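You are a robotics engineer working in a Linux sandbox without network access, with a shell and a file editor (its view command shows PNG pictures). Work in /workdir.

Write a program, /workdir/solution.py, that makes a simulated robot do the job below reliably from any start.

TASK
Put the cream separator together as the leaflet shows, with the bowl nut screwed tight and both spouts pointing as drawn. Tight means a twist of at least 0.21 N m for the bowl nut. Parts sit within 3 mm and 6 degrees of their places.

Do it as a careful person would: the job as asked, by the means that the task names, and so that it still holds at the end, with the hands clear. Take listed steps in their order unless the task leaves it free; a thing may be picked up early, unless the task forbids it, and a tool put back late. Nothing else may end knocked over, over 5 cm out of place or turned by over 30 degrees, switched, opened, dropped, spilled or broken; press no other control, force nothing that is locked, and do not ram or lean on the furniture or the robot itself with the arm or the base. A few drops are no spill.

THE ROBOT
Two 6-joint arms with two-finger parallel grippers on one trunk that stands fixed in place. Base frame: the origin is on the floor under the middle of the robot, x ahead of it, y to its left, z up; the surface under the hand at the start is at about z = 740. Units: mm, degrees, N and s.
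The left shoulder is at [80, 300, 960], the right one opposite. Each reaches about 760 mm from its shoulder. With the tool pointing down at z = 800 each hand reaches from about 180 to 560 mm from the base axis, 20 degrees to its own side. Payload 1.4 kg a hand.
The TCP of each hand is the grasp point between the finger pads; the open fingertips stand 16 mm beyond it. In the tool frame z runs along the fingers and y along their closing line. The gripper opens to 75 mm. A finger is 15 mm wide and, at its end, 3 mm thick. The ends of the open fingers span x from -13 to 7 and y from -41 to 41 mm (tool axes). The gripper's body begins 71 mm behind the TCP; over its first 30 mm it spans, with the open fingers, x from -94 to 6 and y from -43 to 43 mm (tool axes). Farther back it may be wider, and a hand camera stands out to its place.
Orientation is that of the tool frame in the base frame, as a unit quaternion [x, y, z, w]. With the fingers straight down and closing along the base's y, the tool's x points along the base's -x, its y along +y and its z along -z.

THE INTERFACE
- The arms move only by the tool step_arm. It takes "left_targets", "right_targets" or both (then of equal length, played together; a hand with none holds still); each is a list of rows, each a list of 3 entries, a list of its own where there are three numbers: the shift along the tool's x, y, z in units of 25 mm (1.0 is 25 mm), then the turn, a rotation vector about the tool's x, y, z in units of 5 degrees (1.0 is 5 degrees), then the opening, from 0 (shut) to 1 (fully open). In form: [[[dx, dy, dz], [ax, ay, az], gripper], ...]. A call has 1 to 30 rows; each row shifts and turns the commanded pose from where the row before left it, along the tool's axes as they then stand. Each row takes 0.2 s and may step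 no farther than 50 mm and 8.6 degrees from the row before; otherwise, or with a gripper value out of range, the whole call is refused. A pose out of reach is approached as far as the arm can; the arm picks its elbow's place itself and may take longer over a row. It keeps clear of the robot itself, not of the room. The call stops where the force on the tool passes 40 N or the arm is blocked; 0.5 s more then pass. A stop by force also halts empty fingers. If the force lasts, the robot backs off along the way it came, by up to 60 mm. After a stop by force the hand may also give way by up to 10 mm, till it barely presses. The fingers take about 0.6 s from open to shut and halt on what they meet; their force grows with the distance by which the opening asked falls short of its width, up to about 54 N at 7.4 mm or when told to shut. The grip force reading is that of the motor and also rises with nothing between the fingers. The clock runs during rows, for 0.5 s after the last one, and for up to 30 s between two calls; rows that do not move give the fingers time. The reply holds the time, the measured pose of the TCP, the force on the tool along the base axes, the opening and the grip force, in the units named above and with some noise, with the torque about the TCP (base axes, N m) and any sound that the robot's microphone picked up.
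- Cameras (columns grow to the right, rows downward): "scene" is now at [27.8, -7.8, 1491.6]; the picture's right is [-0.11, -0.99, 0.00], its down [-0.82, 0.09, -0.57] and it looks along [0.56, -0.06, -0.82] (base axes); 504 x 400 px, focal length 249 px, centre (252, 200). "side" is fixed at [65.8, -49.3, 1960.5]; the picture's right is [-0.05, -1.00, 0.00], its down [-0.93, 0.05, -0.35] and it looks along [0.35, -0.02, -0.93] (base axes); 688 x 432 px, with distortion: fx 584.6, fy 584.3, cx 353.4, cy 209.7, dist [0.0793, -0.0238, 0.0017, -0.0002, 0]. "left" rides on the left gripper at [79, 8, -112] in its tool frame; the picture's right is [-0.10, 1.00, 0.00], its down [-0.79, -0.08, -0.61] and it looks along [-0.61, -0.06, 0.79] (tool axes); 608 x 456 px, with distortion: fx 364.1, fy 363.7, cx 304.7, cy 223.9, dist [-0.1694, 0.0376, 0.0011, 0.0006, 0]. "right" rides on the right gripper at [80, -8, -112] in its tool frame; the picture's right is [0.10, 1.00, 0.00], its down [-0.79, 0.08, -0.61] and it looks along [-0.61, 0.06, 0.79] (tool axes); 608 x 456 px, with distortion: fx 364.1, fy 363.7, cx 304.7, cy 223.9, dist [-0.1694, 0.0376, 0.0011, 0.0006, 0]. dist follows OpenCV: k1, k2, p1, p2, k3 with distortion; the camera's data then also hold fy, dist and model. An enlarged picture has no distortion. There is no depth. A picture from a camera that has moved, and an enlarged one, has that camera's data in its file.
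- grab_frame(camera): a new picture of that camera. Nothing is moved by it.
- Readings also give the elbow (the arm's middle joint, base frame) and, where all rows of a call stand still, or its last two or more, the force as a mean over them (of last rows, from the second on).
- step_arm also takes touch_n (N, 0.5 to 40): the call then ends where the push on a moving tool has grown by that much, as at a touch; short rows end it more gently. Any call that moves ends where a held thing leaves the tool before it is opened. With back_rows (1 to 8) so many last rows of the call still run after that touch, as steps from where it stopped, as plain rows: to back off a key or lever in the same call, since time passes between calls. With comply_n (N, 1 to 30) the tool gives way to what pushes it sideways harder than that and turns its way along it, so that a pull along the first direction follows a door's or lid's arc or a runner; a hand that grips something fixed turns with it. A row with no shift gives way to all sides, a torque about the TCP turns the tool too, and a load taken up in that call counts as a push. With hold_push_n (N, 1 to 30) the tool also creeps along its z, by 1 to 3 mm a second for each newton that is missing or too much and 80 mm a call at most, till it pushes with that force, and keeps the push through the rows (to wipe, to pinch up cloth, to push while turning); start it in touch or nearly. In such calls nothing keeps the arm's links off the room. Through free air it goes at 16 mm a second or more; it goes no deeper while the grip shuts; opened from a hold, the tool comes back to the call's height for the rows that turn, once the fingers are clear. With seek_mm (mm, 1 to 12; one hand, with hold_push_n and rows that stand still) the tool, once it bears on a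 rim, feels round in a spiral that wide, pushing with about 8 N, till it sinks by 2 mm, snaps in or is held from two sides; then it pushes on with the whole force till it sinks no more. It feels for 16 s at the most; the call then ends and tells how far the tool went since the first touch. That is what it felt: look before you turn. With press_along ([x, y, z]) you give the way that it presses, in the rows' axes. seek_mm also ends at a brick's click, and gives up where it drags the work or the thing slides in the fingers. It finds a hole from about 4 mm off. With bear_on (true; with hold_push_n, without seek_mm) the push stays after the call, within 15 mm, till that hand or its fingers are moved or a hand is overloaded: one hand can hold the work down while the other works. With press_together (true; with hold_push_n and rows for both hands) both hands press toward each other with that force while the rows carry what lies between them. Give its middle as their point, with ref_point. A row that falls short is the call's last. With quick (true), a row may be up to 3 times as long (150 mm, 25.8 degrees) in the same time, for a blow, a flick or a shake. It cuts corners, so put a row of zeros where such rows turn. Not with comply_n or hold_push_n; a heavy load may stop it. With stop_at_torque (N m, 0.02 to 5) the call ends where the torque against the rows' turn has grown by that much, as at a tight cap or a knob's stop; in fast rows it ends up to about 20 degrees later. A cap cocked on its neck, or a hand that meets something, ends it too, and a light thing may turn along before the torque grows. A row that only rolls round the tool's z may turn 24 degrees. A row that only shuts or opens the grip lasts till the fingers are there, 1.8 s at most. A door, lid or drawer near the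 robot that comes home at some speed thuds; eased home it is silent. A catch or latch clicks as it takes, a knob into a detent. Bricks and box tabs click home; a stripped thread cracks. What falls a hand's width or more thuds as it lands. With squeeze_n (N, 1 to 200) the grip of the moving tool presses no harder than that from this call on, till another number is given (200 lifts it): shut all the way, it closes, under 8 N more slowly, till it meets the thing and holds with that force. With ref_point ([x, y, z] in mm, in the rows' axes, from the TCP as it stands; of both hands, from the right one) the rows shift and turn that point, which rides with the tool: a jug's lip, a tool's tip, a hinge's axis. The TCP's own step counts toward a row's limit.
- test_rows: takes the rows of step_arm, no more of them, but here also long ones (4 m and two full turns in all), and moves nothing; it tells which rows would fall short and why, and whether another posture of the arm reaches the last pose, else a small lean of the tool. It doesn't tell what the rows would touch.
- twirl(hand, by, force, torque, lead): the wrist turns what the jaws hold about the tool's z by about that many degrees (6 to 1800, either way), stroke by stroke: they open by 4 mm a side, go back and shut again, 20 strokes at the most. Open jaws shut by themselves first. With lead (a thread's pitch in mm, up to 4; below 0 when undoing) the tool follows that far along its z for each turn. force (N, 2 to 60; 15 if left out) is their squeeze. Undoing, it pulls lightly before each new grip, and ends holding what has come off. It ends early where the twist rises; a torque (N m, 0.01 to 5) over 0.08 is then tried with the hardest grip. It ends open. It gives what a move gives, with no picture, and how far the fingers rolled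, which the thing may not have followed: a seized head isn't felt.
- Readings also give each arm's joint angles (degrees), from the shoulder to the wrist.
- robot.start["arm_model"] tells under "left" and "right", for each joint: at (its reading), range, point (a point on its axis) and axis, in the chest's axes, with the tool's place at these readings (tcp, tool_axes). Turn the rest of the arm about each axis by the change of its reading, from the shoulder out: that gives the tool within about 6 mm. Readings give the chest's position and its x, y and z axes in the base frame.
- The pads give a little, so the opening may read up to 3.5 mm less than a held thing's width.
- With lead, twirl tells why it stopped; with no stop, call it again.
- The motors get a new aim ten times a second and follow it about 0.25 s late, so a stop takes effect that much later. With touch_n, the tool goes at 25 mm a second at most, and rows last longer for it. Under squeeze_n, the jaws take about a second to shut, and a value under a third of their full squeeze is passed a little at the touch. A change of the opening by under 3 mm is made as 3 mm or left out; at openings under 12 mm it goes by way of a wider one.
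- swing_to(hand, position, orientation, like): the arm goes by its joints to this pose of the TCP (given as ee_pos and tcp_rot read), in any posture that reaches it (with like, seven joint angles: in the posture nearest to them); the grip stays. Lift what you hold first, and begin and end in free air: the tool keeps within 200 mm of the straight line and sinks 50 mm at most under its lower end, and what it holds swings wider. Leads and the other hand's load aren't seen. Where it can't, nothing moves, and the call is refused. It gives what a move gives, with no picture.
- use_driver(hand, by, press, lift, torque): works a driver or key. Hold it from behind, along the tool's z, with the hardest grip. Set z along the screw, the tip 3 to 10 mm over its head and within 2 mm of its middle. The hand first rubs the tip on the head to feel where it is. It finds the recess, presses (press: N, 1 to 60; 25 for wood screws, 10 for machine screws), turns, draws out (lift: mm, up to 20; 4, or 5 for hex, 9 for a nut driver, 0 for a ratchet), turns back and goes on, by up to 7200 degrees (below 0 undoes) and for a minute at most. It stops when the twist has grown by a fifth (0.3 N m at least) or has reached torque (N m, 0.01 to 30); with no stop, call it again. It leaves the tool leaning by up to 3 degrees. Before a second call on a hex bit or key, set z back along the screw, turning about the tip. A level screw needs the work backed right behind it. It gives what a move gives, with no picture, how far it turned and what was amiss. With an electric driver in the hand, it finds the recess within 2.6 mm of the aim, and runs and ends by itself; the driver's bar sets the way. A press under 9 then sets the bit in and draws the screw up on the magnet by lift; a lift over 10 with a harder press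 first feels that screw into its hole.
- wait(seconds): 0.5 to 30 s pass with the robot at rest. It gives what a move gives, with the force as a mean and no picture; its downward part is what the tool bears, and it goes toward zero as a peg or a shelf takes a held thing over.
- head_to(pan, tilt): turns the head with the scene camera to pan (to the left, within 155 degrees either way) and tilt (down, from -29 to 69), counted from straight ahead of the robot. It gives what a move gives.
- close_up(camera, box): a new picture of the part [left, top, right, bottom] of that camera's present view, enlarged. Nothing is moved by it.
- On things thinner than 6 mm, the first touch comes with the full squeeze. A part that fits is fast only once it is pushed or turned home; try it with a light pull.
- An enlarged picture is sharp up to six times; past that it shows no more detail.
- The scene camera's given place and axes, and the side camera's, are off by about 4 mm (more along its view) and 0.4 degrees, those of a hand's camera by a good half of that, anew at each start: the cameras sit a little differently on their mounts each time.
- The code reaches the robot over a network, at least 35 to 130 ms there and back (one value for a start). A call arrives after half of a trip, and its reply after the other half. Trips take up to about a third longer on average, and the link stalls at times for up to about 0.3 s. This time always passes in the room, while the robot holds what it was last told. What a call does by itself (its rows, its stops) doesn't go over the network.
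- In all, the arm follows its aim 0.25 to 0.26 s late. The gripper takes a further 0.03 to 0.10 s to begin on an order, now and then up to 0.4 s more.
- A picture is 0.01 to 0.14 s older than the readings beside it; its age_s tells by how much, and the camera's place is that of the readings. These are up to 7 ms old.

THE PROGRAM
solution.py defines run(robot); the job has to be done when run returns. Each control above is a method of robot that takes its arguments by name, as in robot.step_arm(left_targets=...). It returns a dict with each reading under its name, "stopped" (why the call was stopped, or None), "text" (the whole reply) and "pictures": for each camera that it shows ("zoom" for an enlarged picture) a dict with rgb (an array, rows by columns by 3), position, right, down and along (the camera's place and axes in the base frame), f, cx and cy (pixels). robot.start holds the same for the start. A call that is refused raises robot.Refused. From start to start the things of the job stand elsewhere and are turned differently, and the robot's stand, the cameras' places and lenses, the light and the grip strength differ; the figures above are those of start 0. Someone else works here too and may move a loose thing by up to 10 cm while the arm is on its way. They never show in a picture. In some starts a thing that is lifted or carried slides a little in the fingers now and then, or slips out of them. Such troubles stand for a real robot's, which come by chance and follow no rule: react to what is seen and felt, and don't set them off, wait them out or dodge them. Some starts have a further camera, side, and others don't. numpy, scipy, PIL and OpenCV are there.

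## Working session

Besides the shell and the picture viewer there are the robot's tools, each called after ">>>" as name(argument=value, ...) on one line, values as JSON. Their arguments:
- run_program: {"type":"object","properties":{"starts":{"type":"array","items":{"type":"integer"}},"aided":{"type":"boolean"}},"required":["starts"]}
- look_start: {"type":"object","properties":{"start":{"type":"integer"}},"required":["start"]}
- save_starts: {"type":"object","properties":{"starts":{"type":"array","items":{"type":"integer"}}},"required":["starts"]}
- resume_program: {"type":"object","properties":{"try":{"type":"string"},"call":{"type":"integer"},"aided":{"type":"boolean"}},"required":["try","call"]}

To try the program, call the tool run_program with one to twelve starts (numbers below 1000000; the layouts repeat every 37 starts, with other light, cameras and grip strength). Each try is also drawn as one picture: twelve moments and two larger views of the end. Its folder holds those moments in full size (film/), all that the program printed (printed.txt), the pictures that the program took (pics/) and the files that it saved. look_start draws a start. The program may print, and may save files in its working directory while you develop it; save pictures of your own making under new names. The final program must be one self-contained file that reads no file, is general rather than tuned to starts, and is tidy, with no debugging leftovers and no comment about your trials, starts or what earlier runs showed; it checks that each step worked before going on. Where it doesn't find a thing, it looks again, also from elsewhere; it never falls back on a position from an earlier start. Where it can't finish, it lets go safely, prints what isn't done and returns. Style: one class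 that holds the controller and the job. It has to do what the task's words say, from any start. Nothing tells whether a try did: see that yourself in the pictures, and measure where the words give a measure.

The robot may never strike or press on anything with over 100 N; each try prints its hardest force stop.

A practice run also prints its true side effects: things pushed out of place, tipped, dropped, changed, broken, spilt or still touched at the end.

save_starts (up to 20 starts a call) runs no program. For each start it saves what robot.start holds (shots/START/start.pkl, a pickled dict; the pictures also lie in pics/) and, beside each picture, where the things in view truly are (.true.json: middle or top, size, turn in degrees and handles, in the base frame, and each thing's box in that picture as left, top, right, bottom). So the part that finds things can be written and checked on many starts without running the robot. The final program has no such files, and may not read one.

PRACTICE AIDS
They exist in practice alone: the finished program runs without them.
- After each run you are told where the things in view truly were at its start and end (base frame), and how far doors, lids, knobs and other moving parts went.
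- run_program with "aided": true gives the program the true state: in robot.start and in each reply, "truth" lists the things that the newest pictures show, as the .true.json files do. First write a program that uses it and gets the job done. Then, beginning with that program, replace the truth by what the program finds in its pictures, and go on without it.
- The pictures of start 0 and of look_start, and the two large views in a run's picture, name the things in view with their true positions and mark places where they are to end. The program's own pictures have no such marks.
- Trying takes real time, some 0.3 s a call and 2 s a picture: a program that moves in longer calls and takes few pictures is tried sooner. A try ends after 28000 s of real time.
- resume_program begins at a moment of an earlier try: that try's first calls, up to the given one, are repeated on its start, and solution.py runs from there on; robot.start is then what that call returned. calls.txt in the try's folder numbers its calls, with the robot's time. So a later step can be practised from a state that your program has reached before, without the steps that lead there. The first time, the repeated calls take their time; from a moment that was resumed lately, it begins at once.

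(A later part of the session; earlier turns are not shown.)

```bash
cd /workdir; wc -l src/*.py; cat src/j_job.py
```

```text
   242 src/a_geo.py
   209 src/b_shapes.py
   125 src/c_pics.py
    63 src/d_parts.py
   260 src/e_see.py
   126 src/f_find.py
   170 src/g_move.py
   135 src/h_plan.py
   572 src/j_job.py
  1902 total

    # -------------------------------------------------------------- measuring near by

    def on_axis(self, thing):
        foot = self.where(thing)[:3, 3] - spot(self.base)
        return norm(foot[:2]) < 15 and foot[2] > 95

    def near_view(self, hand, thing, margin):
        return self.close_view(hand, apply(self.where(thing), thing.form.middle), thing.form.bound + margin)

    def seek(self, views, thing, places, shifts, step):
        """Take a thing to have the pose, with one of the shifts, in which the views show it best. Returns the ranking."""
        finds = []
        for place in places:
            self.believe(thing, place)
            scores = sum(self.likeness(view, thing, shifts, step) for view in views) - 0.003 * norm(shifts, axis=1).clip(0, 30)
            finds.append((-scores.max(), len(finds), pose(shifts[scores.argmax()]) @ place))
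        self.believe(thing, min(finds)[2])
        return [place for _, _, place in sorted(finds)]

    def shown(self, views, thing, landmarks=()):
        """Fit a thing to the views. Returns how well each of them then shows it."""
        self.fit(views, [thing, *landmarks])
        return [self.likeness(view, thing)[0] for view in views]

    def confirm(self, views, thing, landmarks=(), floor=TABLE - 5):
        least = 0.2 if thing.hand or lean(placed(thing)) > 40 else 0.32
        if max(self.shown(views, thing, landmarks)) < least or self.where(thing)[2, 3] < floor:
            self.forget(thing)
            raise Trouble("it is not where it was expected")

    def track(self, views, thing, places, shifts, step, landmarks=()):
        """Fit a thing as it is believed to lie, unless it shows clearly better in another pose."""
        score, steady = sum(self.shown(views, thing, landmarks)), dict(vars(thing))
        self.seek(views, thing, places, shifts, step)
        if sum(self.shown(views, thing, landmarks)) < 1.15 * score + 0.03:
            vars(thing).update(steady)
        self.confirm(views, thing, landmarks)

    def measure_loose(self, hand, thing):
        known = placed(thing)
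        leans = lean(known) > 1
        locate(thing, known, (2 * leans, 2 * leans, 3 * (leans or thing.kind in POINTED), 1.5, 1.5, 0.5))
        self.track([self.near_view(hand, thing, 30)], thing, [known], grid(steps(24, 2), steps(24, 2), [0]), 2.5)
        if norm(spot(thing) - known[:3, 3]) > 9:
            raise Trouble("it has been moved")

    def measure_held(self, thing, views, landmarks=()):
        """Find a part between the fingers, where it may have slid down and swung."""
        tool, known = self.tool(thing.hand), self.where(thing)
        pads, closing = apply(tool, thing.way.point), tool[:3, 1]
        level = unit(np.cross(closing, UP))
        shifts = grid(np.arange(-9, min(thing.form.height, 24) - 2, 1.5), steps(6, 1.5)) @ [np.cross(closing, level), level]
        turns = [swing * closing for swing in steps(35, 5)] + [turn * UP for turn in steps(9, 3) if turn and thing.way.wall]
        places = [pose(pads, turn) @ pose(-pads) @ known for turn in turns]
        self.track(views, thing, places, shifts, 1.5, landmarks)

    def look_at_stack(self, thing):
        """Pictures of the stack and a part, and the landmarks that correct each camera's pose in them."""
        low, high = TABLE + (0 if thing.way.play else 90), max(self.where(part)[2, 3] + part.form.height for part in self.stack + [thing]) + 12
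        middle, radius = np.r_[spot(self.base)[:2], (low + high) / 2], max(72, (high - low) / 2 + 10, 1.3 * thing.form.bound)
        landmarks = [part for part in self.stack if part.kind not in ("ring", "disc") or part is self.stack[-1]]
        views = [self.close_view(hand, middle, radius) for hand in HANDS]
        for view in views:
            self.register(view, [landmarks], [view.slack], 16 if self.parked(view.camera) else 8)
        if thing.way.play:
            views.append(self.close_view("scene", middle, radius))
        self.fit(views, landmarks, reach=2)
        return views, landmarks

    def measure_fitted(self, thing):
        """Find a part along the stack's axis. Returns its offset from its seat."""
        seat, known, pointed = self.seat(thing.kind), placed(thing), thing.kind in POINTED
        lowest = -NUT_TRAVEL if thing.kind == "nut" else 0
        locate(thing, known, (2, 2, 4 * pointed, 1, 1, 3))
        views, landmarks = self.look_at_stack(thing)
        heights = np.arange(lowest + 4, TABLE + thing.way.stops[0] - seat[2], 10)
        places = [pose(seat + height * UP, (yaw(known) + turn) * UP) for height, turn in product(heights, steps(8 * pointed, 4))]
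        self.seek(views, thing, places + [known], grid(steps(3, 1.5), steps(3, 1.5), range(-5, 5)), 1.5)
        self.confirm(views, thing, landmarks, seat[2] + lowest - (2 if thing.kind == "disc" else 4))
        return spot(thing) - seat

    def measure_heading(self, spout):
        """Find where a spout in the stack points. Returns the turn that it lacks."""
        views, landmarks = self.look_at_stack(spout)
        self.seek(views, spout, [swung(placed(spout), spot(spout), turn) for turn in steps(30, 1.5)], np.zeros((1, 3)), 2)
        self.fit(views, landmarks)
        return self.amiss(spout)

    # -------------------------------------------------------------- handling

    def caught(self, thing):
        """Whether a part is so far down on the stack that it stays there if it is let go."""
        return self.on_axis(thing) and self.where(thing)[2, 3] < TABLE + thing.way.caught

    def started(self, thing):
        """Whether the nut is on its thread or the plug in its socket, where they are not to be pulled."""
        place = pose(-self.seat(thing.kind)) @ self.where(thing)
        return thing.kind in ("nut", "plug") and self.caught(thing) and lean(place) < 7 and norm(place[:2, 3]) < 3

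    def close_in(self, hand, poses, point):
        """Bring a point of the open fingers from above a part to its grasp."""
        for goal, step, tolerance in zip(poses[1:], (10, 6), (1.3, 0.8)):
            self.line(hand, goal, step)
            error = self.settle(hand, goal, point, tolerance, 6)
            if norm(error[:2]) > 4 or abs(error[2]) > 6:
                raise Trouble("the hand is held back")

    def reach(self, hand, tool, opening):
        """Bring an empty hand to a pose, with the other one out of its way."""
        self.park(OTHER[hand])
        self.arms[hand].opening = opening
        self.travel(hand, self.solve(hand, tool))

    def grip(self, thing, plan):
        hand, way = plan.hand, thing.way
        self.reach(hand, approach(way, placed(thing) @ plan.tool, plan.cramped)[0], way.opening)
        if self.on_axis(thing):
            self.measure_fitted(thing)
        else:
            self.measure_loose(hand, thing)
        self.tried.append(plan)
        self.close_in(hand, approach(way, placed(thing) @ plan.tool, plan.cramped), way.point)
        if not max(0.4, way.width - 5) < self.work_fingers(hand, 0, way.force) < way.width + 4:
            raise Trouble("the fingers missed it")
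        hold = inv(self.tool(hand)) @ placed(thing)
        hold[1, 3] -= apply(hold, way.height * UP)[1] + plan.side * way.wall
        locate(thing, hold, (2.5, 4, 2.5, 2, 1, 2) if way.wall else (1.5, 4, 1.5, 2, 1, 2), way.point).hand = hand
        if not self.started(thing):
            self.line(hand, raised(self.tool(hand), 28), 5)
            self.measure_held(thing, [self.near_view(hand, thing, 16)])

    def bring(self, thing, place):
        """Move a held part straight to a pose and let it come to rest there."""
        way = straight(self.where(thing), place, 5)
        if len(way) > 2:
            self.carry(thing, way)
        self.settle(thing.hand, place @ inv(placed(thing)), apply(placed(thing), 5 * UP), 0.8, 6)

    def align(self, thing, plan, height):
        """Bring a held part to a height over its seat, looking again until it is there."""
        if abs(self.where(thing)[2, 3] - TABLE - height) > 18 or self.where(thing)[2, 3] < TABLE + height - 3:
            self.line(thing.hand, raised(self.tool(thing.hand), TABLE + height - self.where(thing)[2, 3]), 6)
        for _ in range(3):
            self.measure_held(thing, *self.look_at_stack(thing))
            self.revise(thing, plan)
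            seen, place = self.where(thing), self.goal(thing, plan, height)
            self.bring(thing, place)
            if lean(seen) < 4 and norm((place - seen)[:2, 3]) < 8:
                return

    def lower(self, thing, place):
        """Lower a held part in short steps until it is home, turning or shifting it gently where it hangs."""
        arm, leeway = self.arms[thing.hand], 3 if thing.way.drop else 0.8 + 0.8 * thing.way.weight
        unloaded, level, push, hangs = arm.command - arm.angles - arm.play, np.inf, 0, 0
        for count in range(40):
            start, wiggle = self.where(thing), 0
            gap = (start - place)[2, 3]
            if gap < level - 1.5:
                level, push, hangs = gap, 0, 0
            if gap < leeway or hangs > (8 if thing.kind == "bottom" else 2):
                break
            step = min(gap + 1.5, np.clip(2 * count - 3, 3, 9))
            if push > 5.5:
                step, hangs = 0.7, hangs + 1
                if thing.kind == "bottom" and gap > 4.5:
                    place = swung(place, place[:3, 3], -8)
                else:
                    wiggle = min(hangs, 3) * (1.3 if thing.form.radius > 50 else 0.8)
            goal, push = raised(blend(start, raised(place, gap), 0.6), -step), push + step
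            self.carry(thing, [start, *(pose(wiggle * side) @ goal for side in WIGGLE if wiggle), goal])
        self.send(thing.hand, [arm.angles + unloaded + 0.5 * arm.play])
        return gap < leeway + 0.4

    def bear_down(self, thing, force, travel=0.0):
        """Push a held part straight down, commanding each soft joint as much farther as its share of the force takes."""
        hand, arm = thing.hand, self.arms[thing.hand]
        frames = self.true_chain(hand, arm.angles, self.posture(hand).load)
        slope = jacobian(frames, apply(frames[-1], spot(thing)))
        ahead = np.linalg.solve(slope, (0, 0, 0, 0, 0, -travel)) - force * np.degrees(slope[5]) / 1000 / STIFFNESS
        self.send(hand, np.linspace(arm.command, arm.command + ahead, 6)[1:])

    def press_home(self, plug, force):
        self.work_fingers(plug.hand, 0)
        self.bear_down(plug, 0.3 * force, self.where(plug)[2, 3] - self.seat("plug")[2])
        for share in (0.25, 0.25, 0.2, -0.5, -0.5):
            self.bear_down(plug, share * force)

    def withdraw(self, hand, way):
        for goal in approach(way, self.tool(hand))[1::-1]:
            if self.solve(hand, goal) is not None:
                self.line(hand, goal, 9)

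    def let_go(self, thing):
        """Open the fingers and draw the hand back to where it sees the part."""
        hand = thing.hand
        locate(thing, self.where(thing)).hand = None
        self.work_fingers(hand, thing.way.opening)
        self.withdraw(hand, thing.way)

    def set_aside(self, thing, plan):
        """Put a held part down on a free spot. Unless it is left standing there, it has to be found anew."""
        hand, hold = thing.hand, inv(placed(thing))
        self.travel(hand, self.solve(hand, raised(plan.place @ hold, 40 + sunk(thing.way, plan.place @ hold))))
        self.measure_held(thing, [self.near_view(hand, thing, 16)])
        fall = sunk(thing.way, plan.place @ inv(placed(thing)))
        self.bring(thing, raised(plan.place, fall + 18))
        self.lower(thing, raised(plan.place, max(fall, thing.way.drop * (thing.kind == "disc"))))
        self.let_go(thing)
        locate(thing, plan.place)
        if lean(plan.place) > 1 or fall > 8:
            self.forget(thing)

    def put_on(self, thing, plan):
        """Take a held part to its seat and leave it there."""
        hand, stops = thing.hand, thing.way.stops
        if not self.on_axis(thing):
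            self.travel(hand, self.solve(hand, self.goal(thing, plan, stops[0] + 10) @ inv(placed(thing))))
        if len(stops) > 1 and self.where(thing)[2, 3] > TABLE + stops[0] - 8:
            self.align(thing, plan, stops[0])
        for _ in range(3):
            if self.started(thing):
                break
            self.align(thing, plan, stops[-1])
            if self.lower(thing, self.goal(thing, plan)):
                break
        if not self.caught(thing):
            raise Trouble("it does not go on")
        if thing.kind == "nut":
            self.sweep(hand, self.sweep_range(hand, plan.tilt)[-2], PITCH / 360)
        if thing.kind == "plug" and plan.tilt <= 70:
            self.press_home(thing, min(20 + 4 * len(self.tried), 32))
            self.centre(thing)
        elif thing.way.play and self.where(thing)[2, 3] < self.seat(thing.kind)[2] + 3:
            middle = spot(self.stack[-1] if thing.kind == "float" else self.base)
            self.bring(thing, pose(np.r_[middle[:2], self.where(thing)[2, 3]], yaw(plan.place) * UP))
            self.bear_down(thing, thing.way.weight)
        self.let_go(thing)

    def centre(self, plug):
        """The cups' plays add up, so lift the tank a little by the plug and nudge the chamber onto the base's axis with it."""
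        chamber, floater, tank = self.stack[-3:]
        middle = spot(self.base) + floater.sway * (-0.4, -0.4, 0) + (tank.way.seat + 1) * UP
        self.bear_down(plug, -tank.way.weight)
        for count in range(8):
            locate(tank, placed(tank), (2, 2, 0, 3, 3, 3))
            self.look_at_stack(plug)
            lag = (middle - spot(chamber)) * (1, 1, 0)
            lead, tool = 1.5 * unit(lag) * (count < 6 and norm(lag) > 1 + 0.1 * count), self.tool(plug.hand)
            if not lead.any() and norm((middle - spot(tank))[:2]) < 1:
                break
            self.settle(plug.hand, pose(middle + lead) @ inv(unturned(placed(tank))) @ tool, apply(inv(tool), spot(tank)), 0.5, 6)
        self.bear_down(plug, tank.way.weight, max(0, spot(tank)[2] - middle[2] + 1))

    def tuck_in(self, ring):
        """Stroke a ring that rides on the rim of the bowl's bottom inward, with the shut fingers."""
        seat = self.seat("ring")
        offset = (spot(ring) - seat) * (1, 1, 0)
        outward = unit(offset - 20 * placed(ring)[:3, 2] * (1, 1, 0))

        def poses(heading):
            track = ((31 + norm(offset), 75), (31 + norm(offset), 16), (31 + norm(offset), 4), (27, 4))
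            return [slanted(seat + radius * outward + height * UP, heading, 25) @ pose((-5, 0, -16)) for radius, height in track]

        hand, heading = self.handiest(0, range(-180, 180, 10), poses)
        high, above, touch, inside = poses(heading)
< truncated lines 278-304 >
..., first to last, through which a hand can turn the nut without a break."""
        middle, runs = bearing(spot(self.base) - SHOULDER[hand]), [[]]
        for heading in middle - steps(100, 5):
            feasible = self.effort(hand, [self.nut_grasp(heading, tilt, depth) for depth in (13, -5)])[0] < np.inf
            runs = runs[:-1] + [runs[-1] + [heading]] if feasible else runs + [[]]
        return max(runs, key=len)

    def sweep(self, hand, end, sink=0.0):
        """Swing the hand about the stack's axis to a heading, sinking by so much for each degree."""
        start = self.tool(hand)
        angle = wrap(end - self.arms[hand].angles[0]) - wrap(bearing(start[:, 1]) - 90 - self.arms[hand].angles[0])
        turns = np.linspace(0, angle, int(abs(angle) / 7) + 2)
        self.trace(hand, [raised(swung(start, spot(self.base), turn), -sink * abs(turn)) for turn in turns])
        return self.reply[hand + "_ft_torque"][2]

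    def screw_down(self, nut):
        """Run the nut down its thread stroke by stroke, and tighten it."""
        way = nut.way
        hand, tilt = max(product(HANDS, range(15, 46, 5)), key=lambda pair: len(self.sweep_range(*pair)) - pair[1] / 6)
        headings, twist = self.sweep_range(hand, tilt)[1:-1], 0
        entry = min(headings, key=lambda heading: self.effort(hand, approach(way, self.nut_grasp(heading, tilt))[1:])[0])
        poses = approach(way, grasp(way, pose(spot(nut)), entry, tilt))
        self.park(OTHER[hand])
        self.arms[hand].opening = way.opening
        self.travel(hand, lifted(hand, self.solve(hand, poses[1]), poses[1][2, 3] + 35, 3))
        self.look_at_stack(nut)
        self.close_in(hand, poses, way.point)
        for _ in range(40):
            self.sweep(hand, headings[0])
            depth = -self.measure_fitted(nut)[2]
            self.settle(hand, self.nut_grasp(headings[0], tilt, depth), way.point, 1.1, 5)
            if depth < NUT_TRAVEL - 1.6 and twist < 0.16:
                self.work_fingers(hand, 0, way.force)
                twist, tight = self.sweep(hand, headings[-1], PITCH / 360), False
            else:
                twist, tight = 0, self.tighten(hand, headings)
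            self.work_fingers(hand, way.opening)
            if tight:
                self.sweep(hand, entry)
                self.withdraw(hand, way)
                if depth < NUT_TRAVEL - 3:
                    raise Trouble("it binds above its seat")
                locate(nut, pose(self.seat("nut") - NUT_TRAVEL * UP))
                return
        raise Trouble("it does not come tight")

    def tighten(self, hand, headings):
        """Turn the nut in small steps with the firmest grip. Returns whether it came to resist enough."""
        arm = self.arms[hand]
        self.work_fingers(hand, 0)
        unloaded, twists = arm.command - arm.angles, [0]
        for heading in headings[1:]:
            twists.append(self.sweep(hand, heading, PITCH / 360))
            if min(twists[-2:]) >= TIGHT:
                break
        self.send(hand, [arm.angles + unloaded])
        return min(twists[-2:]) >= TIGHT

    # -------------------------------------------------------------- the spouts

    def aim(self, spout):
        """Turn a spout in the stack to its heading, by the end of its channel."""
        point = np.array([0, 0, 10])

        def poses(tilt):
            tool = placed(spout) @ slanted((112, 0, spout.form.lines[-1, 1, 2] - 6), 180, tilt)
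            return [tool @ pose(-point - back * UP) for back in (70, 25, 0)]

        hand, tilt = self.handiest(40, range(45, 81, 5), poses)
        self.reach(hand, poses(tilt)[0], 40)
        turn = self.measure_heading(spout)
        self.close_in(hand, poses(tilt), point)
        self.work_fingers(hand, 0, 15)
        goal = swung(self.tool(hand), spot(spout), turn)
        self.line(hand, goal, 3)
        self.settle(hand, goal, point, 1.2)
        self.work_fingers(hand, 50)
        self.line(hand, goal @ pose(-70 * UP))
        self.park(hand)

    def check_spouts(self):
        """The parts above may have turned a spout along; turning the lower one takes the upper one with it."""
        for spout in (thing for thing in self.stack[1:] if thing.kind in POINTED):
            for _ in range(4):
                if abs(self.measure_heading(spout)) < 3.5:
                    break
                self.aim(spout)
            else:
                raise Trouble(f"the {spout.kind} spout does not point as drawn")

    # -------------------------------------------------------------- lost parts

    def changes(self, view):
        """Where the head's view differs from its first one, or shows a place that a part has left. The stack counts less."""
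        now, camera = tones(view.lens["rgb"]), self.camera_frame(view)[0]
        shift = np.c_[np.eye(2), [view.lens[c] - self.first_view.lens[c] for c in ("cx", "cy")]]
        change = now - cv2.warpAffine(tones(self.first_view.lens["rgb"]), shift, now.shape[1::-1], borderMode=cv2.BORDER_REPLICATE)
        mask = np.float32(norm(change - np.median(change, axis=(0, 1)), axis=2) > 0.12)
        gone = [part for part in self.first_parts if all(norm(spot(part) - spot(other)) > 6 for other in self.loose())]
        for part, value in [*product(gone, [1]), *product(self.stack[1:], [0.4])]:
            pixels = project(view.lens, apply(self.seen_from(view, camera, part), surface(part.form, 200)))
            cv2.fillConvexPoly(mask, cv2.convexHull(np.int32(pixels)), value)
        return mask

    def credible(self, thing):
        """A supposed part has to lie where the head sees a change, unless it is hidden or was overlooked at first."""
        view, camera = self.head_view, self.camera_frame(self.head_view)[0]
        skin = apply(self.seen_from(view, camera, thing), surface(thing.form, 200))
        skin = skin[self.visible(view, camera, skin, thing)]
        overlooked = lean(placed(thing)) < 10 and sum(part.kind == thing.kind for part in self.first_parts) < PARTS.count(thing.kind)
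        return overlooked or len(skin) < 12 or sample(view.changes, project(view.lens, skin)[None]).mean() > 0.33

    def tumble(self, views, kind, ground, ray, shifts):
        """The part of a kind that the views show best, however it lies, as (likeness, thing); a ray leads from the ground to it."""
        form, finds = SHAPES[kind], []
        step = max(3, form.bound / 10)
        places = [pose(ground + ray * depth(form, turn, form.middle) / ray[2], turn) @ pose(-form.middle) for turn in attitudes(kind)]
        for place in self.seek(views, body(kind, np.eye(4)), places, shifts, step)[:8]:
            thing = body(kind, place, (12, 12, 12, 8, 8, 8 if len(views) > 1 else 3))
            for view in views:
                view.slack.value = np.zeros(6)
            self.fit(views, [thing], reach=1.5 * step)
            score = np.mean(self.shown(views, thing) * np.minimum(1, [self.novelty(view, thing) / 0.65 for view in views]))
            finds.append((score * (self.credible(thing) and spot(thing)[2] - depth(form, placed(thing)) > TABLE - 5), thing))
        return max(finds, key=lambda find: find[0])

    def suspects(self, view, kind):
        """Parts of a kind in any pose, where a view shows their colour and something new, as (likeness, thing)."""
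        xs, ys, bound = range(-260, 340, 3), range(-640, 640, 3), SHAPES[kind].bound
        table, camera = apply(placed(self.base), grid(xs, ys, [0])), self.camera_frame(view)[0]
        pixels = project(view.lens, apply(inv(camera), table)).reshape(len(xs), len(ys), 2)
        if view is self.head_view:
            new = sample(view.changes, pixels)
        else:
            new = self.visible(view, camera, apply(inv(camera), table)).reshape(len(xs), len(ys))
        colour = sample(self.filtered(view, colour_field, SHAPES[kind].colour, view.wood, True), pixels)
        weight = cv2.GaussianBlur(new * colour, (0, 0), bound / 5).ravel()
        weight *= np.min([norm(table - SHOULDER[hand], axis=1) for hand in HANDS], axis=0) < 800
        found = []
        while len(found) < 6 and weight.max() > 0.02:
            centre = table[weight.argmax()]
            weight[norm(table - centre, axis=1) < 1.3 * bound] = 0
            ray = unit(camera[:3, 3] - centre)
            points = centre + np.outer(range(1, 330, 3), ray)
            ground = points[self.visible(view, camera, apply(inv(camera), points)).argmax()]
            found.append(self.tumble([view], kind, ground, ray, grid(*[steps(0.7 * bound, max(2.5, bound / 12))] * 2, [0])))
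        return found

    def inspect(self, sighting, guess):
        """Look from two more sides at what may be a lost part, and keep it if it is one."""
        kind, middle = guess.kind, apply(placed(guess), guess.form.middle)
        ray = unit(self.camera_frame(sighting)[0][:3, 3] - middle)
        hand, views = min(HANDS, key=lambda hand: norm(middle - SHOULDER[hand])), [sighting]
        self.inspected.append(middle)
        self.park(OTHER[hand])
        for angles in self.lookouts(hand, [middle], 2):
            self.travel(hand, angles)
            views.append(self.near_view(hand, guess, 45))
        drop = min(middle[2] - TABLE, depth(guess.form, placed(guess), guess.form.middle) + 25)
        step = max(3, guess.form.bound / 10)
        shifts = grid(step * steps(4, 1), step * steps(4, 1), np.arange(-3, 60, step)) @ np.r_[np.eye(2, 3), [ray]]
        score, thing = self.tumble(views, kind, middle - ray * drop / ray[2], ray, shifts)
        known = any(norm(spot(other) - spot(thing)) < 12 for other in self.things if other.kind == kind)
        if score > (0.3 if len(views) > 1 else 0.45) and not known:
            place = pose(spot(thing), yaw(placed(thing)) * UP) if lean(placed(thing)) < 4 else placed(thing)
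            locate(thing, raised(place, max(0, TABLE + depth(thing.form, place) - place[2, 3])))
            if lean(placed(thing)) > 135 and kind in RIMS:
                width = 2 * thing.form.radius
                thing.way = Record(**dict(vars(thing.way), height=RIMS[kind], width=width, opening=min(width + 14, SPAN)))
            self.things.append(thing)

    def promise(self, guess):
        """How well a view shows a supposed part, less for each time that its place has been inspected before."""
        score, thing = guess
        visits = sum(norm(apply(placed(thing), thing.form.middle) - middle) < 25 for middle in self.inspected)
        return score * self.credible(thing) * 0.75**visits

    def outlooks(self, kind):
        """Views of the table, first from the head, then from the hands."""
        self.head_view = self.table_view()
        self.head_view.changes = self.changes(self.head_view)
        yield self.head_view
        for hand in HANDS[::-1]:
            for angles in self.lookouts(hand, self.cells(kind), 8):
                self.park(OTHER[hand])
                self.travel(hand, angles)
                yield self.wide_view(hand)

    def search(self, kind):
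        """Look for a part on the stack's axis, and then all over the table."""
        for hand in HANDS:
            self.park(hand)
        if self.tried and self.tried[-1].fitting:
            self.things.append(body(kind, self.tried[-1].place))
            with suppress(Trouble):
                self.measure_fitted(self.things[-1])
                return
        for view in self.outlooks(kind):
            guesses = self.sightings(view, kind, self.cells(kind)) + self.suspects(view, kind)
            for _ in range(3):
                guess = max(guesses, key=self.promise, default=None)
                if guess and self.promise(guess) > 0.2:
                    guesses = without(guesses, guess)
                    self.inspect(view, guess[1])
                if kind not in self.missing():
                    return

    # -------------------------------------------------------------- the job

    def next_part(self, kind):
        """The part of a kind to go on with: the one in a hand, else the one on the stack, else the farthest."""
        if kind in self.missing():
            self.search(kind)
        found = [thing for thing in without(self.things, *self.stack) if thing.kind == kind]
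        if not found:
            raise Trouble("it is not to be found")
        return max(found, key=lambda thing: (bool(thing.hand), self.on_axis(thing), spot(thing)[0]))

    def recover(self, kind):
        """After a trouble, bring the hands into free air."""
        for hand, arm in self.arms.items():
            thing = self.held(hand)
            if thing and self.caught(thing):
                self.let_go(thing)
            elif not self.parked(hand):
                if not thing:
                    self.work_fingers(hand, HANDLING[kind].opening)
                self.follow(hand, paced(hand, [arm.angles, lifted(hand, arm.angles, forward(hand, arm.angles)[2, 3] + 20, 3)]))

    def install(self, kind):
        """Fit the next part of a kind, trying anew after each trouble."""
        self.tried, self.inspected, trouble = [], [], None
        for _ in range(16):
            try:
                if trouble:
                    trouble = None
                    self.recover(kind)
                thing = self.next_part(kind)
                if not thing.hand:
                    if self.on_axis(thing) and self.accept(thing):
                        return
                    if kind == "ring" and self.caught(thing):
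                        self.tuck_in(thing)
                        continue
                    self.grip(thing, self.plan(thing))
                plan = self.tried[-1]
                self.revise(thing, plan)
                (self.put_on if plan.fitting else self.set_aside)(thing, plan)
            except (Trouble, self.robot.Refused) as error:
                trouble = error
        raise Trouble(f"{kind}: {trouble or 'it does not sit in its place'}")

    def clear_hands(self):
        """Set down what a hand still holds, and park both."""
        for hand in HANDS:
            thing = self.held(hand)
            if thing and self.caught(thing):
                self.let_go(thing)
            elif thing:
                plan = Record(place=pose(self.free_spots(thing)[0], yaw(self.where(thing)) * UP), fitting=False)
                self.revise(thing, plan)
                self.set_aside(thing, plan)
            self.park(hand)

    def assemble(self):
        try:
            self.survey()
            for kind in PARTS:
                self.install(kind)
            self.clear_hands()
            self.check_spouts()
            print("The separator is put together.")
        except (Trouble, self.robot.Refused) as trouble:
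            print(f"Stopped: {trouble}. Not done:", ", ".join(PARTS[len(self.stack[1:]):] + ("the last check of the spouts",)))
            with suppress(Trouble, self.robot.Refused):
                self.clear_hands()


def run(robot):
    Assembler(robot).assemble()
```

```bash
cd /workdir; sed -n 276,306p src/j_job.py; cat src/e_see.py
```

```text
        rim = offset[2] + min(thing.form.radius, 52) * np.radians(lean(placed(thing)))
        if thing.kind == "nut" and self.started(thing):
            self.screw_down(thing)
        elif norm(offset[:2]) < 2.5 + 1.5 * play and rim < 2.6 and abs(self.amiss(thing)) < 3:
            thing.sway = spot(thing) - spot(self.stack[-1])
            locate(thing, pose(self.seat(thing.kind), yaw(placed(thing)) * UP), (0, 0, 3 * (thing.kind in POINTED), play, play, 0))
        else:
            return False
        self.stack.append(thing)
        return True

    # -------------------------------------------------------------- the nut

    def nut_grasp(self, heading, tilt, depth=0.0):
        return grasp(HANDLING["nut"], pose(self.seat("nut") - depth * UP), heading, tilt)

    def sweep_range(self, hand, tilt):
        """The headings, first to last, through which a hand can turn the nut without a break."""
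        middle, runs = bearing(spot(self.base) - SHOULDER[hand]), [[]]
        for heading in middle - steps(100, 5):
            feasible = self.effort(hand, [self.nut_grasp(heading, tilt, depth) for depth in (13, -5)])[0] < np.inf
            runs = runs[:-1] + [runs[-1] + [heading]] if feasible else runs + [[]]
        return max(runs, key=len)

    def sweep(self, hand, end, sink=0.0):
        """Swing the hand about the stack's axis to a heading, sinking by so much for each degree."""
        start = self.tool(hand)
        angle = wrap(end - self.arms[hand].angles[0]) - wrap(bearing(start[:, 1]) - 90 - self.arms[hand].angles[0])
        turns = np.linspace(0, angle, int(abs(angle) / 7) + 2)
        self.trace(hand, [raised(swung(start, spot(self.base), turn), -sink * abs(turn)) for turn in turns])
        return self.reply[hand + "_ft_torque"][2]


Trouble = RuntimeError


class Assembler:
    """The controller of both arms and the job."""

    def __init__(self, robot):
        cv2.setNumThreads(1)
        self.robot = robot
        self.reply = robot.start
        self.lenses = dict(robot.start["pictures"])
        self.wood, self.cache = {}, {}
        self.things, self.stack = [], []
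        self.fixtures = [body("stand", np.eye(4))] + [body("shoulder", pose(SHOULDER[hand])) for hand in HANDS]
        self.base = self.first_view = self.first_parts = self.head_view = None
        self.tried, self.inspected = [], []
        self.scene_error = unknown([0.4] * 3 + [4, 4, 8])
        self.arms = {}
        for hand in HANDS:
            angles = read_joints(self.reply, hand)
            self.arms[hand] = Record(
                angles=angles, command=angles.copy(), play=np.zeros(6), lash=np.zeros(6), opening=SPAN,
                zero=unknown([0.7, 0.7, 0.7, 3.5, 3.5, 3.5]), sag=unknown([0, 0.01, 0.01, 0.08, 0.2, 0.1]),
                root=unknown([0.6, 1.2, 0.1, 14, 10, 8]), mount=unknown([0.25] * 3 + [2, 2, 4]), slack=self.fresh_slack(),
                grip=[body(kind, np.eye(4), hand=hand) for kind in ("finger+", "finger-", "palm")])

    # -------------------------------------------------------------- frames
    # Each comes with its terms: the unknowns it depends on, and their world twists.

    @staticmethod
    def fresh_slack():
        """The part of the joints' errors that changes from one posture to the next."""
        return unknown([0.08, 0.05, 0.07, 0.12, 0.15, 0.08])

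    def posture(self, hand):
        arm = self.arms[hand]
        return Record(angles=arm.angles + BACKLASH * arm.lash, load=gravity(chain(hand, arm.angles)),
                      slack=arm.slack, opening=self.reply[hand + "_opening"])

    def root(self, hand):
        return pose(SHOULDER[hand]) @ nudge(self.arms[hand].root.value) @ pose(-SHOULDER[hand])

    def true_chain(self, hand, angles, load):
        """The true frames of the joints and the tool at given readings."""
        arm = self.arms[hand]
        return self.root(hand) @ chain(hand, angles + arm.zero.value + (FLEX + arm.sag.value) * load)

    def tool_frame(self, hand, posture):
        arm, frames = self.arms[hand], self.true_chain(hand, posture.angles + posture.slack.value, posture.load)
        twists = joint_twists(frames)
        return frames[-1], [(arm.zero, twists), (arm.sag, twists * posture.load), (posture.slack, twists),
                            (arm.root, local_twists(pose(SHOULDER[hand])))]

    def camera_frame(self, view):
        if view.camera == "scene":
            left, _, right = np.linalg.svd(np.c_[view.lens["right"], view.lens["down"], view.lens["along"]])
            camera = pose(view.lens["position"], left @ right) @ nudge(self.scene_error.value + view.slack.value)
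            return camera, [(self.scene_error, local_twists(camera)), (view.slack, local_twists(camera))]
        tool, terms = self.tool_frame(view.camera, view.postures[view.camera])
        mount = self.arms[view.camera].mount
        camera = tool @ MOUNT[view.camera] @ nudge(mount.value)
        return camera, terms + [(mount, local_twists(camera))]

    def thing_frame(self, view, thing):
        if not thing.hand:
            return placed(thing), []
        tool, terms = self.tool_frame(thing.hand, view.postures[thing.hand])
        slide = FINGERS.get(thing.kind, 0) * view.postures[thing.hand].opening
        return tool @ pose((0, slide, 0)) @ placed(thing), terms

    def seen_from(self, view, camera, thing):
        """A thing's pose in the frame of a camera."""
        return inv(camera) @ self.thing_frame(view, thing)[0]

    def tool(self, hand):
        return self.tool_frame(hand, self.posture(hand))[0]

    def where(self, thing):
        return self.tool(thing.hand) @ placed(thing) if thing.hand else placed(thing)

    def believe(self, thing, place):
        """Take a thing to have a pose, as surely as its last one; a held thing turns about the finger pads."""
        if thing.hand:
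            locate(thing, inv(self.tool(thing.hand)) @ place, thing.change.spread, thing.way.point)
        else:
            locate(thing, place, thing.change.spread)

    # -------------------------------------------------------------- looking

    def view_of(self, camera, lens, near=False):
        postures = {hand: self.posture(hand) for hand in HANDS}
        slack = postures[camera].slack if camera in HANDS else unknown([0.07, 0.07, 0, 0, 0, 0])
        return Record(camera=camera, lens=lens, postures=postures, slack=slack, wood=self.wood.get(camera), near=near, marks=[])

    def filtered(self, view, function, *arguments):
        """A function of a view's picture; the latest results are kept."""
        key = (id(view), function, arguments)
        self.cache[key] = self.cache.pop(key, None) or (view, function(view.lens["rgb"], *arguments))
        if len(self.cache) > 12:
            del self.cache[next(iter(self.cache))]
        return self.cache[key][1]

    def wide_view(self, camera):
        """A whole picture; the table's wood in it is the reference for colours."""
        self.lenses[camera] = self.robot.grab_frame(camera=camera)["pictures"][camera]
        view = self.view_of(camera, self.lenses[camera])
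        eye = self.camera_frame(view)[0]
        table = apply(inv(eye), grid(range(300, 700, 16), range(-500, 500, 16), [TABLE]))
        table = table[self.visible(view, eye, table)]
        if len(table) > 60 or view.wood is None:
            pixels = project(view.lens, table) if len(table) else grid(range(0, 400, 9), range(0, 150, 9))
            view.wood = self.wood[camera] = tuple(np.median(sample(tones(view.lens["rgb"], 12), pixels[None])[0], axis=0))
        return view

    def close_view(self, camera, centre, radius):
        """An enlarged picture of a ball in space."""
        lens = self.lenses[camera]
        eye = self.camera_frame(self.view_of(camera, lens))[0]
        point = apply(inv(eye), centre)
        size = np.array(lens["rgb"].shape[1::-1])
        half = size * np.clip(radius * lens["f"] / max(point[2], 1) / size[1], 1 / 11, 0.48)
        middle = np.clip(project(lens, point), half, size - half)
        reply = self.robot.close_up(camera=camera, box=np.r_[middle - half, middle + half].round().astype(int).tolist())
        return self.view_of(camera, reply["pictures"]["zoom"], camera in HANDS)

    def table_view(self):
        """One sharp picture of the whole table, joined from enlarged pictures of the scene camera."""
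        wide = self.wide_view("scene")
        lens, size = wide.lens, np.array(wide.lens["rgb"].shape[1::-1])
        corners = project(lens, apply(inv(self.camera_frame(wide)[0]), box((170, 800), (-680, 680), (TABLE, TABLE + 60))))
        low, high = np.maximum(corners.min(0), 0).astype(int), np.minimum(corners.max(0), size).astype(int)
        gain = 900 / lens["f"]
        joined = dict(lens, f=900.0, fy=900.0, dist=None, cx=float((lens["cx"] - low[0]) * gain), cy=float((lens["cy"] - low[1]) * gain))
        joined["rgb"] = np.zeros((*((high - low) * gain).astype(int)[::-1], 3), np.uint8)
        counts = np.ceil((high - low) * gain / size).astype(int)
        tile = (high - low) / counts
        for index in grid(*map(range, counts)):
            edges = np.r_[np.maximum(low + index * tile - 3, 0), np.minimum(low + (index + 1) * tile + 3, size)]
            zoom = self.robot.close_up(camera="scene", box=edges.astype(int).tolist())["pictures"]["zoom"]
            scale = joined["f"] / zoom["f"]
            shift = [joined[c] - 0.5 - scale * (zoom[c] - 0.5) for c in ("cx", "cy")]
            cv2.warpAffine(zoom["rgb"], np.c_[scale * np.eye(2), shift], joined["rgb"].shape[1::-1], joined["rgb"],
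                           cv2.INTER_LINEAR, cv2.BORDER_TRANSPARENT)
        return self.view_of("scene", joined)

    def visible(self, view, camera, points, thing=None, alone=False):
        """Which points, given in the camera's frame, can be seen; alone, only the thing itself hides any."""
        shown = in_picture(view.lens, points) | alone
        blockers = [] if alone else without(self.things + self.arms["left"].grip + self.arms["right"].grip, thing)
        if thing is not None and thing.kind not in FINGERS:
            blockers.append(thing)
        for other in blockers[::-1]:
            back = inv(self.seen_from(view, camera, other))
            shown[shown] = ~hides(other.form, back[:3, 3], apply(back, points[shown]))
        return shown

    def edges_of(self, view, camera, thing, count, alone=False):
        """About so many points on a thing's edges, less the hidden ones."""
        relative = self.seen_from(view, camera, thing)
        middle = apply(relative, thing.form.middle)
        scale = view.lens["f"] / max(middle[2], 40)
        if not in_picture(view.lens, middle, -(thing.form.bound + 80 * alone) * scale):
            return None
        length = 2 * np.pi * np.delete(thing.form.profile[:, 0], thing.form.smooth).sum()
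        points, tangents, normals = outline(thing.form, inv(relative)[:3, 3], max(length / count, 5 / scale))
        shown = self.visible(view, camera, apply(relative, points + 0.15 * normals), thing, alone)
        return Record(thing=thing, points=points[shown], tangents=tangents[shown], scale=scale) if shown.sum() >= 8 else None

    # -------------------------------------------------------------- fitting

    def match(self, view, things, reach, shift=(0, 0, 0)):
        """Note the picture's edges within a reach (mm) of the edges of the things, or of the things shifted."""
        camera = inv(pose(shift)) @ self.camera_frame(view)[0]
        things = [thing for thing in things if thing.kind not in FINGERS or thing.hand == view.camera]
        marks = [mark for mark in (self.edges_of(view, camera, thing, 450) for thing in things) if mark]
        for mark in marks:
            mark.pixels, mark.normals = across(view.lens, self.seen_from(view, camera, mark.thing), mark.points, mark.tangents)
            span = int(max(2, reach * mark.scale))
            mark.offsets, mark.strengths = find_edges(self.filtered(view, tones), mark.pixels, mark.normals, span)
        return marks

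    def refine(self, views, free, width):
        """One robust least-squares step of the free unknowns; edges count within about a width (mm)."""
        ends = np.cumsum([len(block.value) for block in free])
        columns = {id(block): slice(end - len(block.value), end) for block, end in zip(free, ends)}
        matrix = np.diag(np.concatenate([block.spread**-2.0 for block in free]))
        pull = -matrix @ np.concatenate([block.value for block in free])

        def spanned(terms):
            twists = np.zeros((6, ends[-1]))
            for block, part in terms:
                if id(block) in columns:
                    twists[:, columns[id(block)]] = part
            return twists

        for view in views:
            camera, camera_terms = self.camera_frame(view)
            for mark in view.marks:
                place, terms = self.thing_frame(view, mark.thing)
                twists = spanned(terms + [(mark.thing.change, local_twists(place @ inv(mark.thing.offset)))]) - spanned(camera_terms)
                points = apply(inv(camera) @ place, mark.points)
                moved = ((project(view.lens, points + 0.01 * np.eye(4, 3)[:, None]) - mark.pixels) * mark.normals).sum(2)
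                slope = (moved[:3] - moved[3]).T @ camera[:3, :3].T / 0.01
                misses, sigma = mark.offsets - moved[3, :, None], max(0.5, width * mark.scale)
                trust = mark.strengths / (mark.strengths + 0.12) / (1 + (misses / sigma) ** 2) ** 2
                weight = trust.max(1) / (0.5**2 + (0.1 * mark.scale) ** 2) * min(1, 40 / len(points))
                rows = np.c_[np.cross(apply(camera, points), slope), slope]
                growth = slope @ (camera[:3, :3] @ points.mean(0)) * EDGE_BIAS / mark.thing.form.bound
                weighted = rows * weight[:, None]
                weighted -= np.outer(weight * growth, growth @ weighted) / (1 + weight @ growth**2)
                matrix += twists.T @ (rows.T @ weighted @ twists)
                pull += misses[np.arange(len(points)), trust.argmax(1)] @ weighted @ twists
        change = np.linalg.solve(matrix, pull)
        for block in free:
            block.value = block.value + change[columns[id(block)]]

    def fit(self, views, things, free=None, reach=3.0, earlier=()):
        """Fit unknowns to the things' edges in the views; unless given, the things' poses and the views' slack."""
        if free is None:
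            free = [thing.change for thing in things] + [view.slack for view in views]
        for span, widths in ((reach, reach * np.array([0.7, 0.5, 0.35, 0.25])), (2, (1, 0.7, 0.5, 0.4, 0.3, 0.3))):
            for view in views:
                view.marks = self.match(view, things, span)
            for width in widths:
                self.refine([*views, *earlier], free, width)

    def likeness(self, view, thing, shifts=np.zeros((1, 3)), step=1.0):
        """How well the picture shows a thing at each shift from its pose, for shifts a step apart."""
        camera, alone = self.camera_frame(view)[0], abs(shifts).max() > 30
        relative, mark = self.seen_from(view, camera, thing), self.edges_of(view, camera, thing, 200, alone)
        if mark is None:
            return np.zeros(len(shifts))
        shifts = np.float32(shifts @ camera[:3, :3])[:, None]
        score = np.ones(len(shifts))
        if thing.form.colour:
            skin = apply(relative, surface(thing.form, 90))
            skin = np.float32(skin[self.visible(view, camera, skin, thing, alone)])
            if len(skin) < 4:
                return np.zeros(len(shifts))
            field = self.filtered(view, colour_field, thing.form.colour, view.wood, view.near)
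            score = sample(field, project(view.lens, skin + shifts)).mean(1)
            score = np.sqrt(score) * (score > 0.2)
        likely = np.flatnonzero(score)
        nx, ny = across(view.lens, relative, mark.points, mark.tangents)[1].T
        wanted = np.float32(np.c_[nx * nx - ny * ny, 2 * nx * ny]).ravel() / (len(nx) + 4)
        points = np.float32(apply(relative, mark.points))
        for start in range(0, len(likely), 400):
            field, some = self.filtered(view, edge_field, max(1, round(0.55 * step * mark.scale))), likely[start:start + 400]
            score[some] *= sample(field, project(view.lens, points + shifts[some])).reshape(len(some), -1) @ wanted
        return score

    def novelty(self, view, thing):
        """The share of a thing's edges in a view that no known thing accounts for."""
        camera = self.camera_frame(view)[0]
        marks = [self.edges_of(view, camera, other, 2000) for other in [thing] + self.things]
        own, *known = [project(view.lens, apply(self.seen_from(view, camera, mark.thing), mark.points)) if mark else np.zeros((1, 2))
                       for mark in marks]
        return np.mean(norm(own[:, None] - np.vstack(known), axis=2).min(1) > 3 + marks[0].scale / 2) if marks[0] else 0
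```

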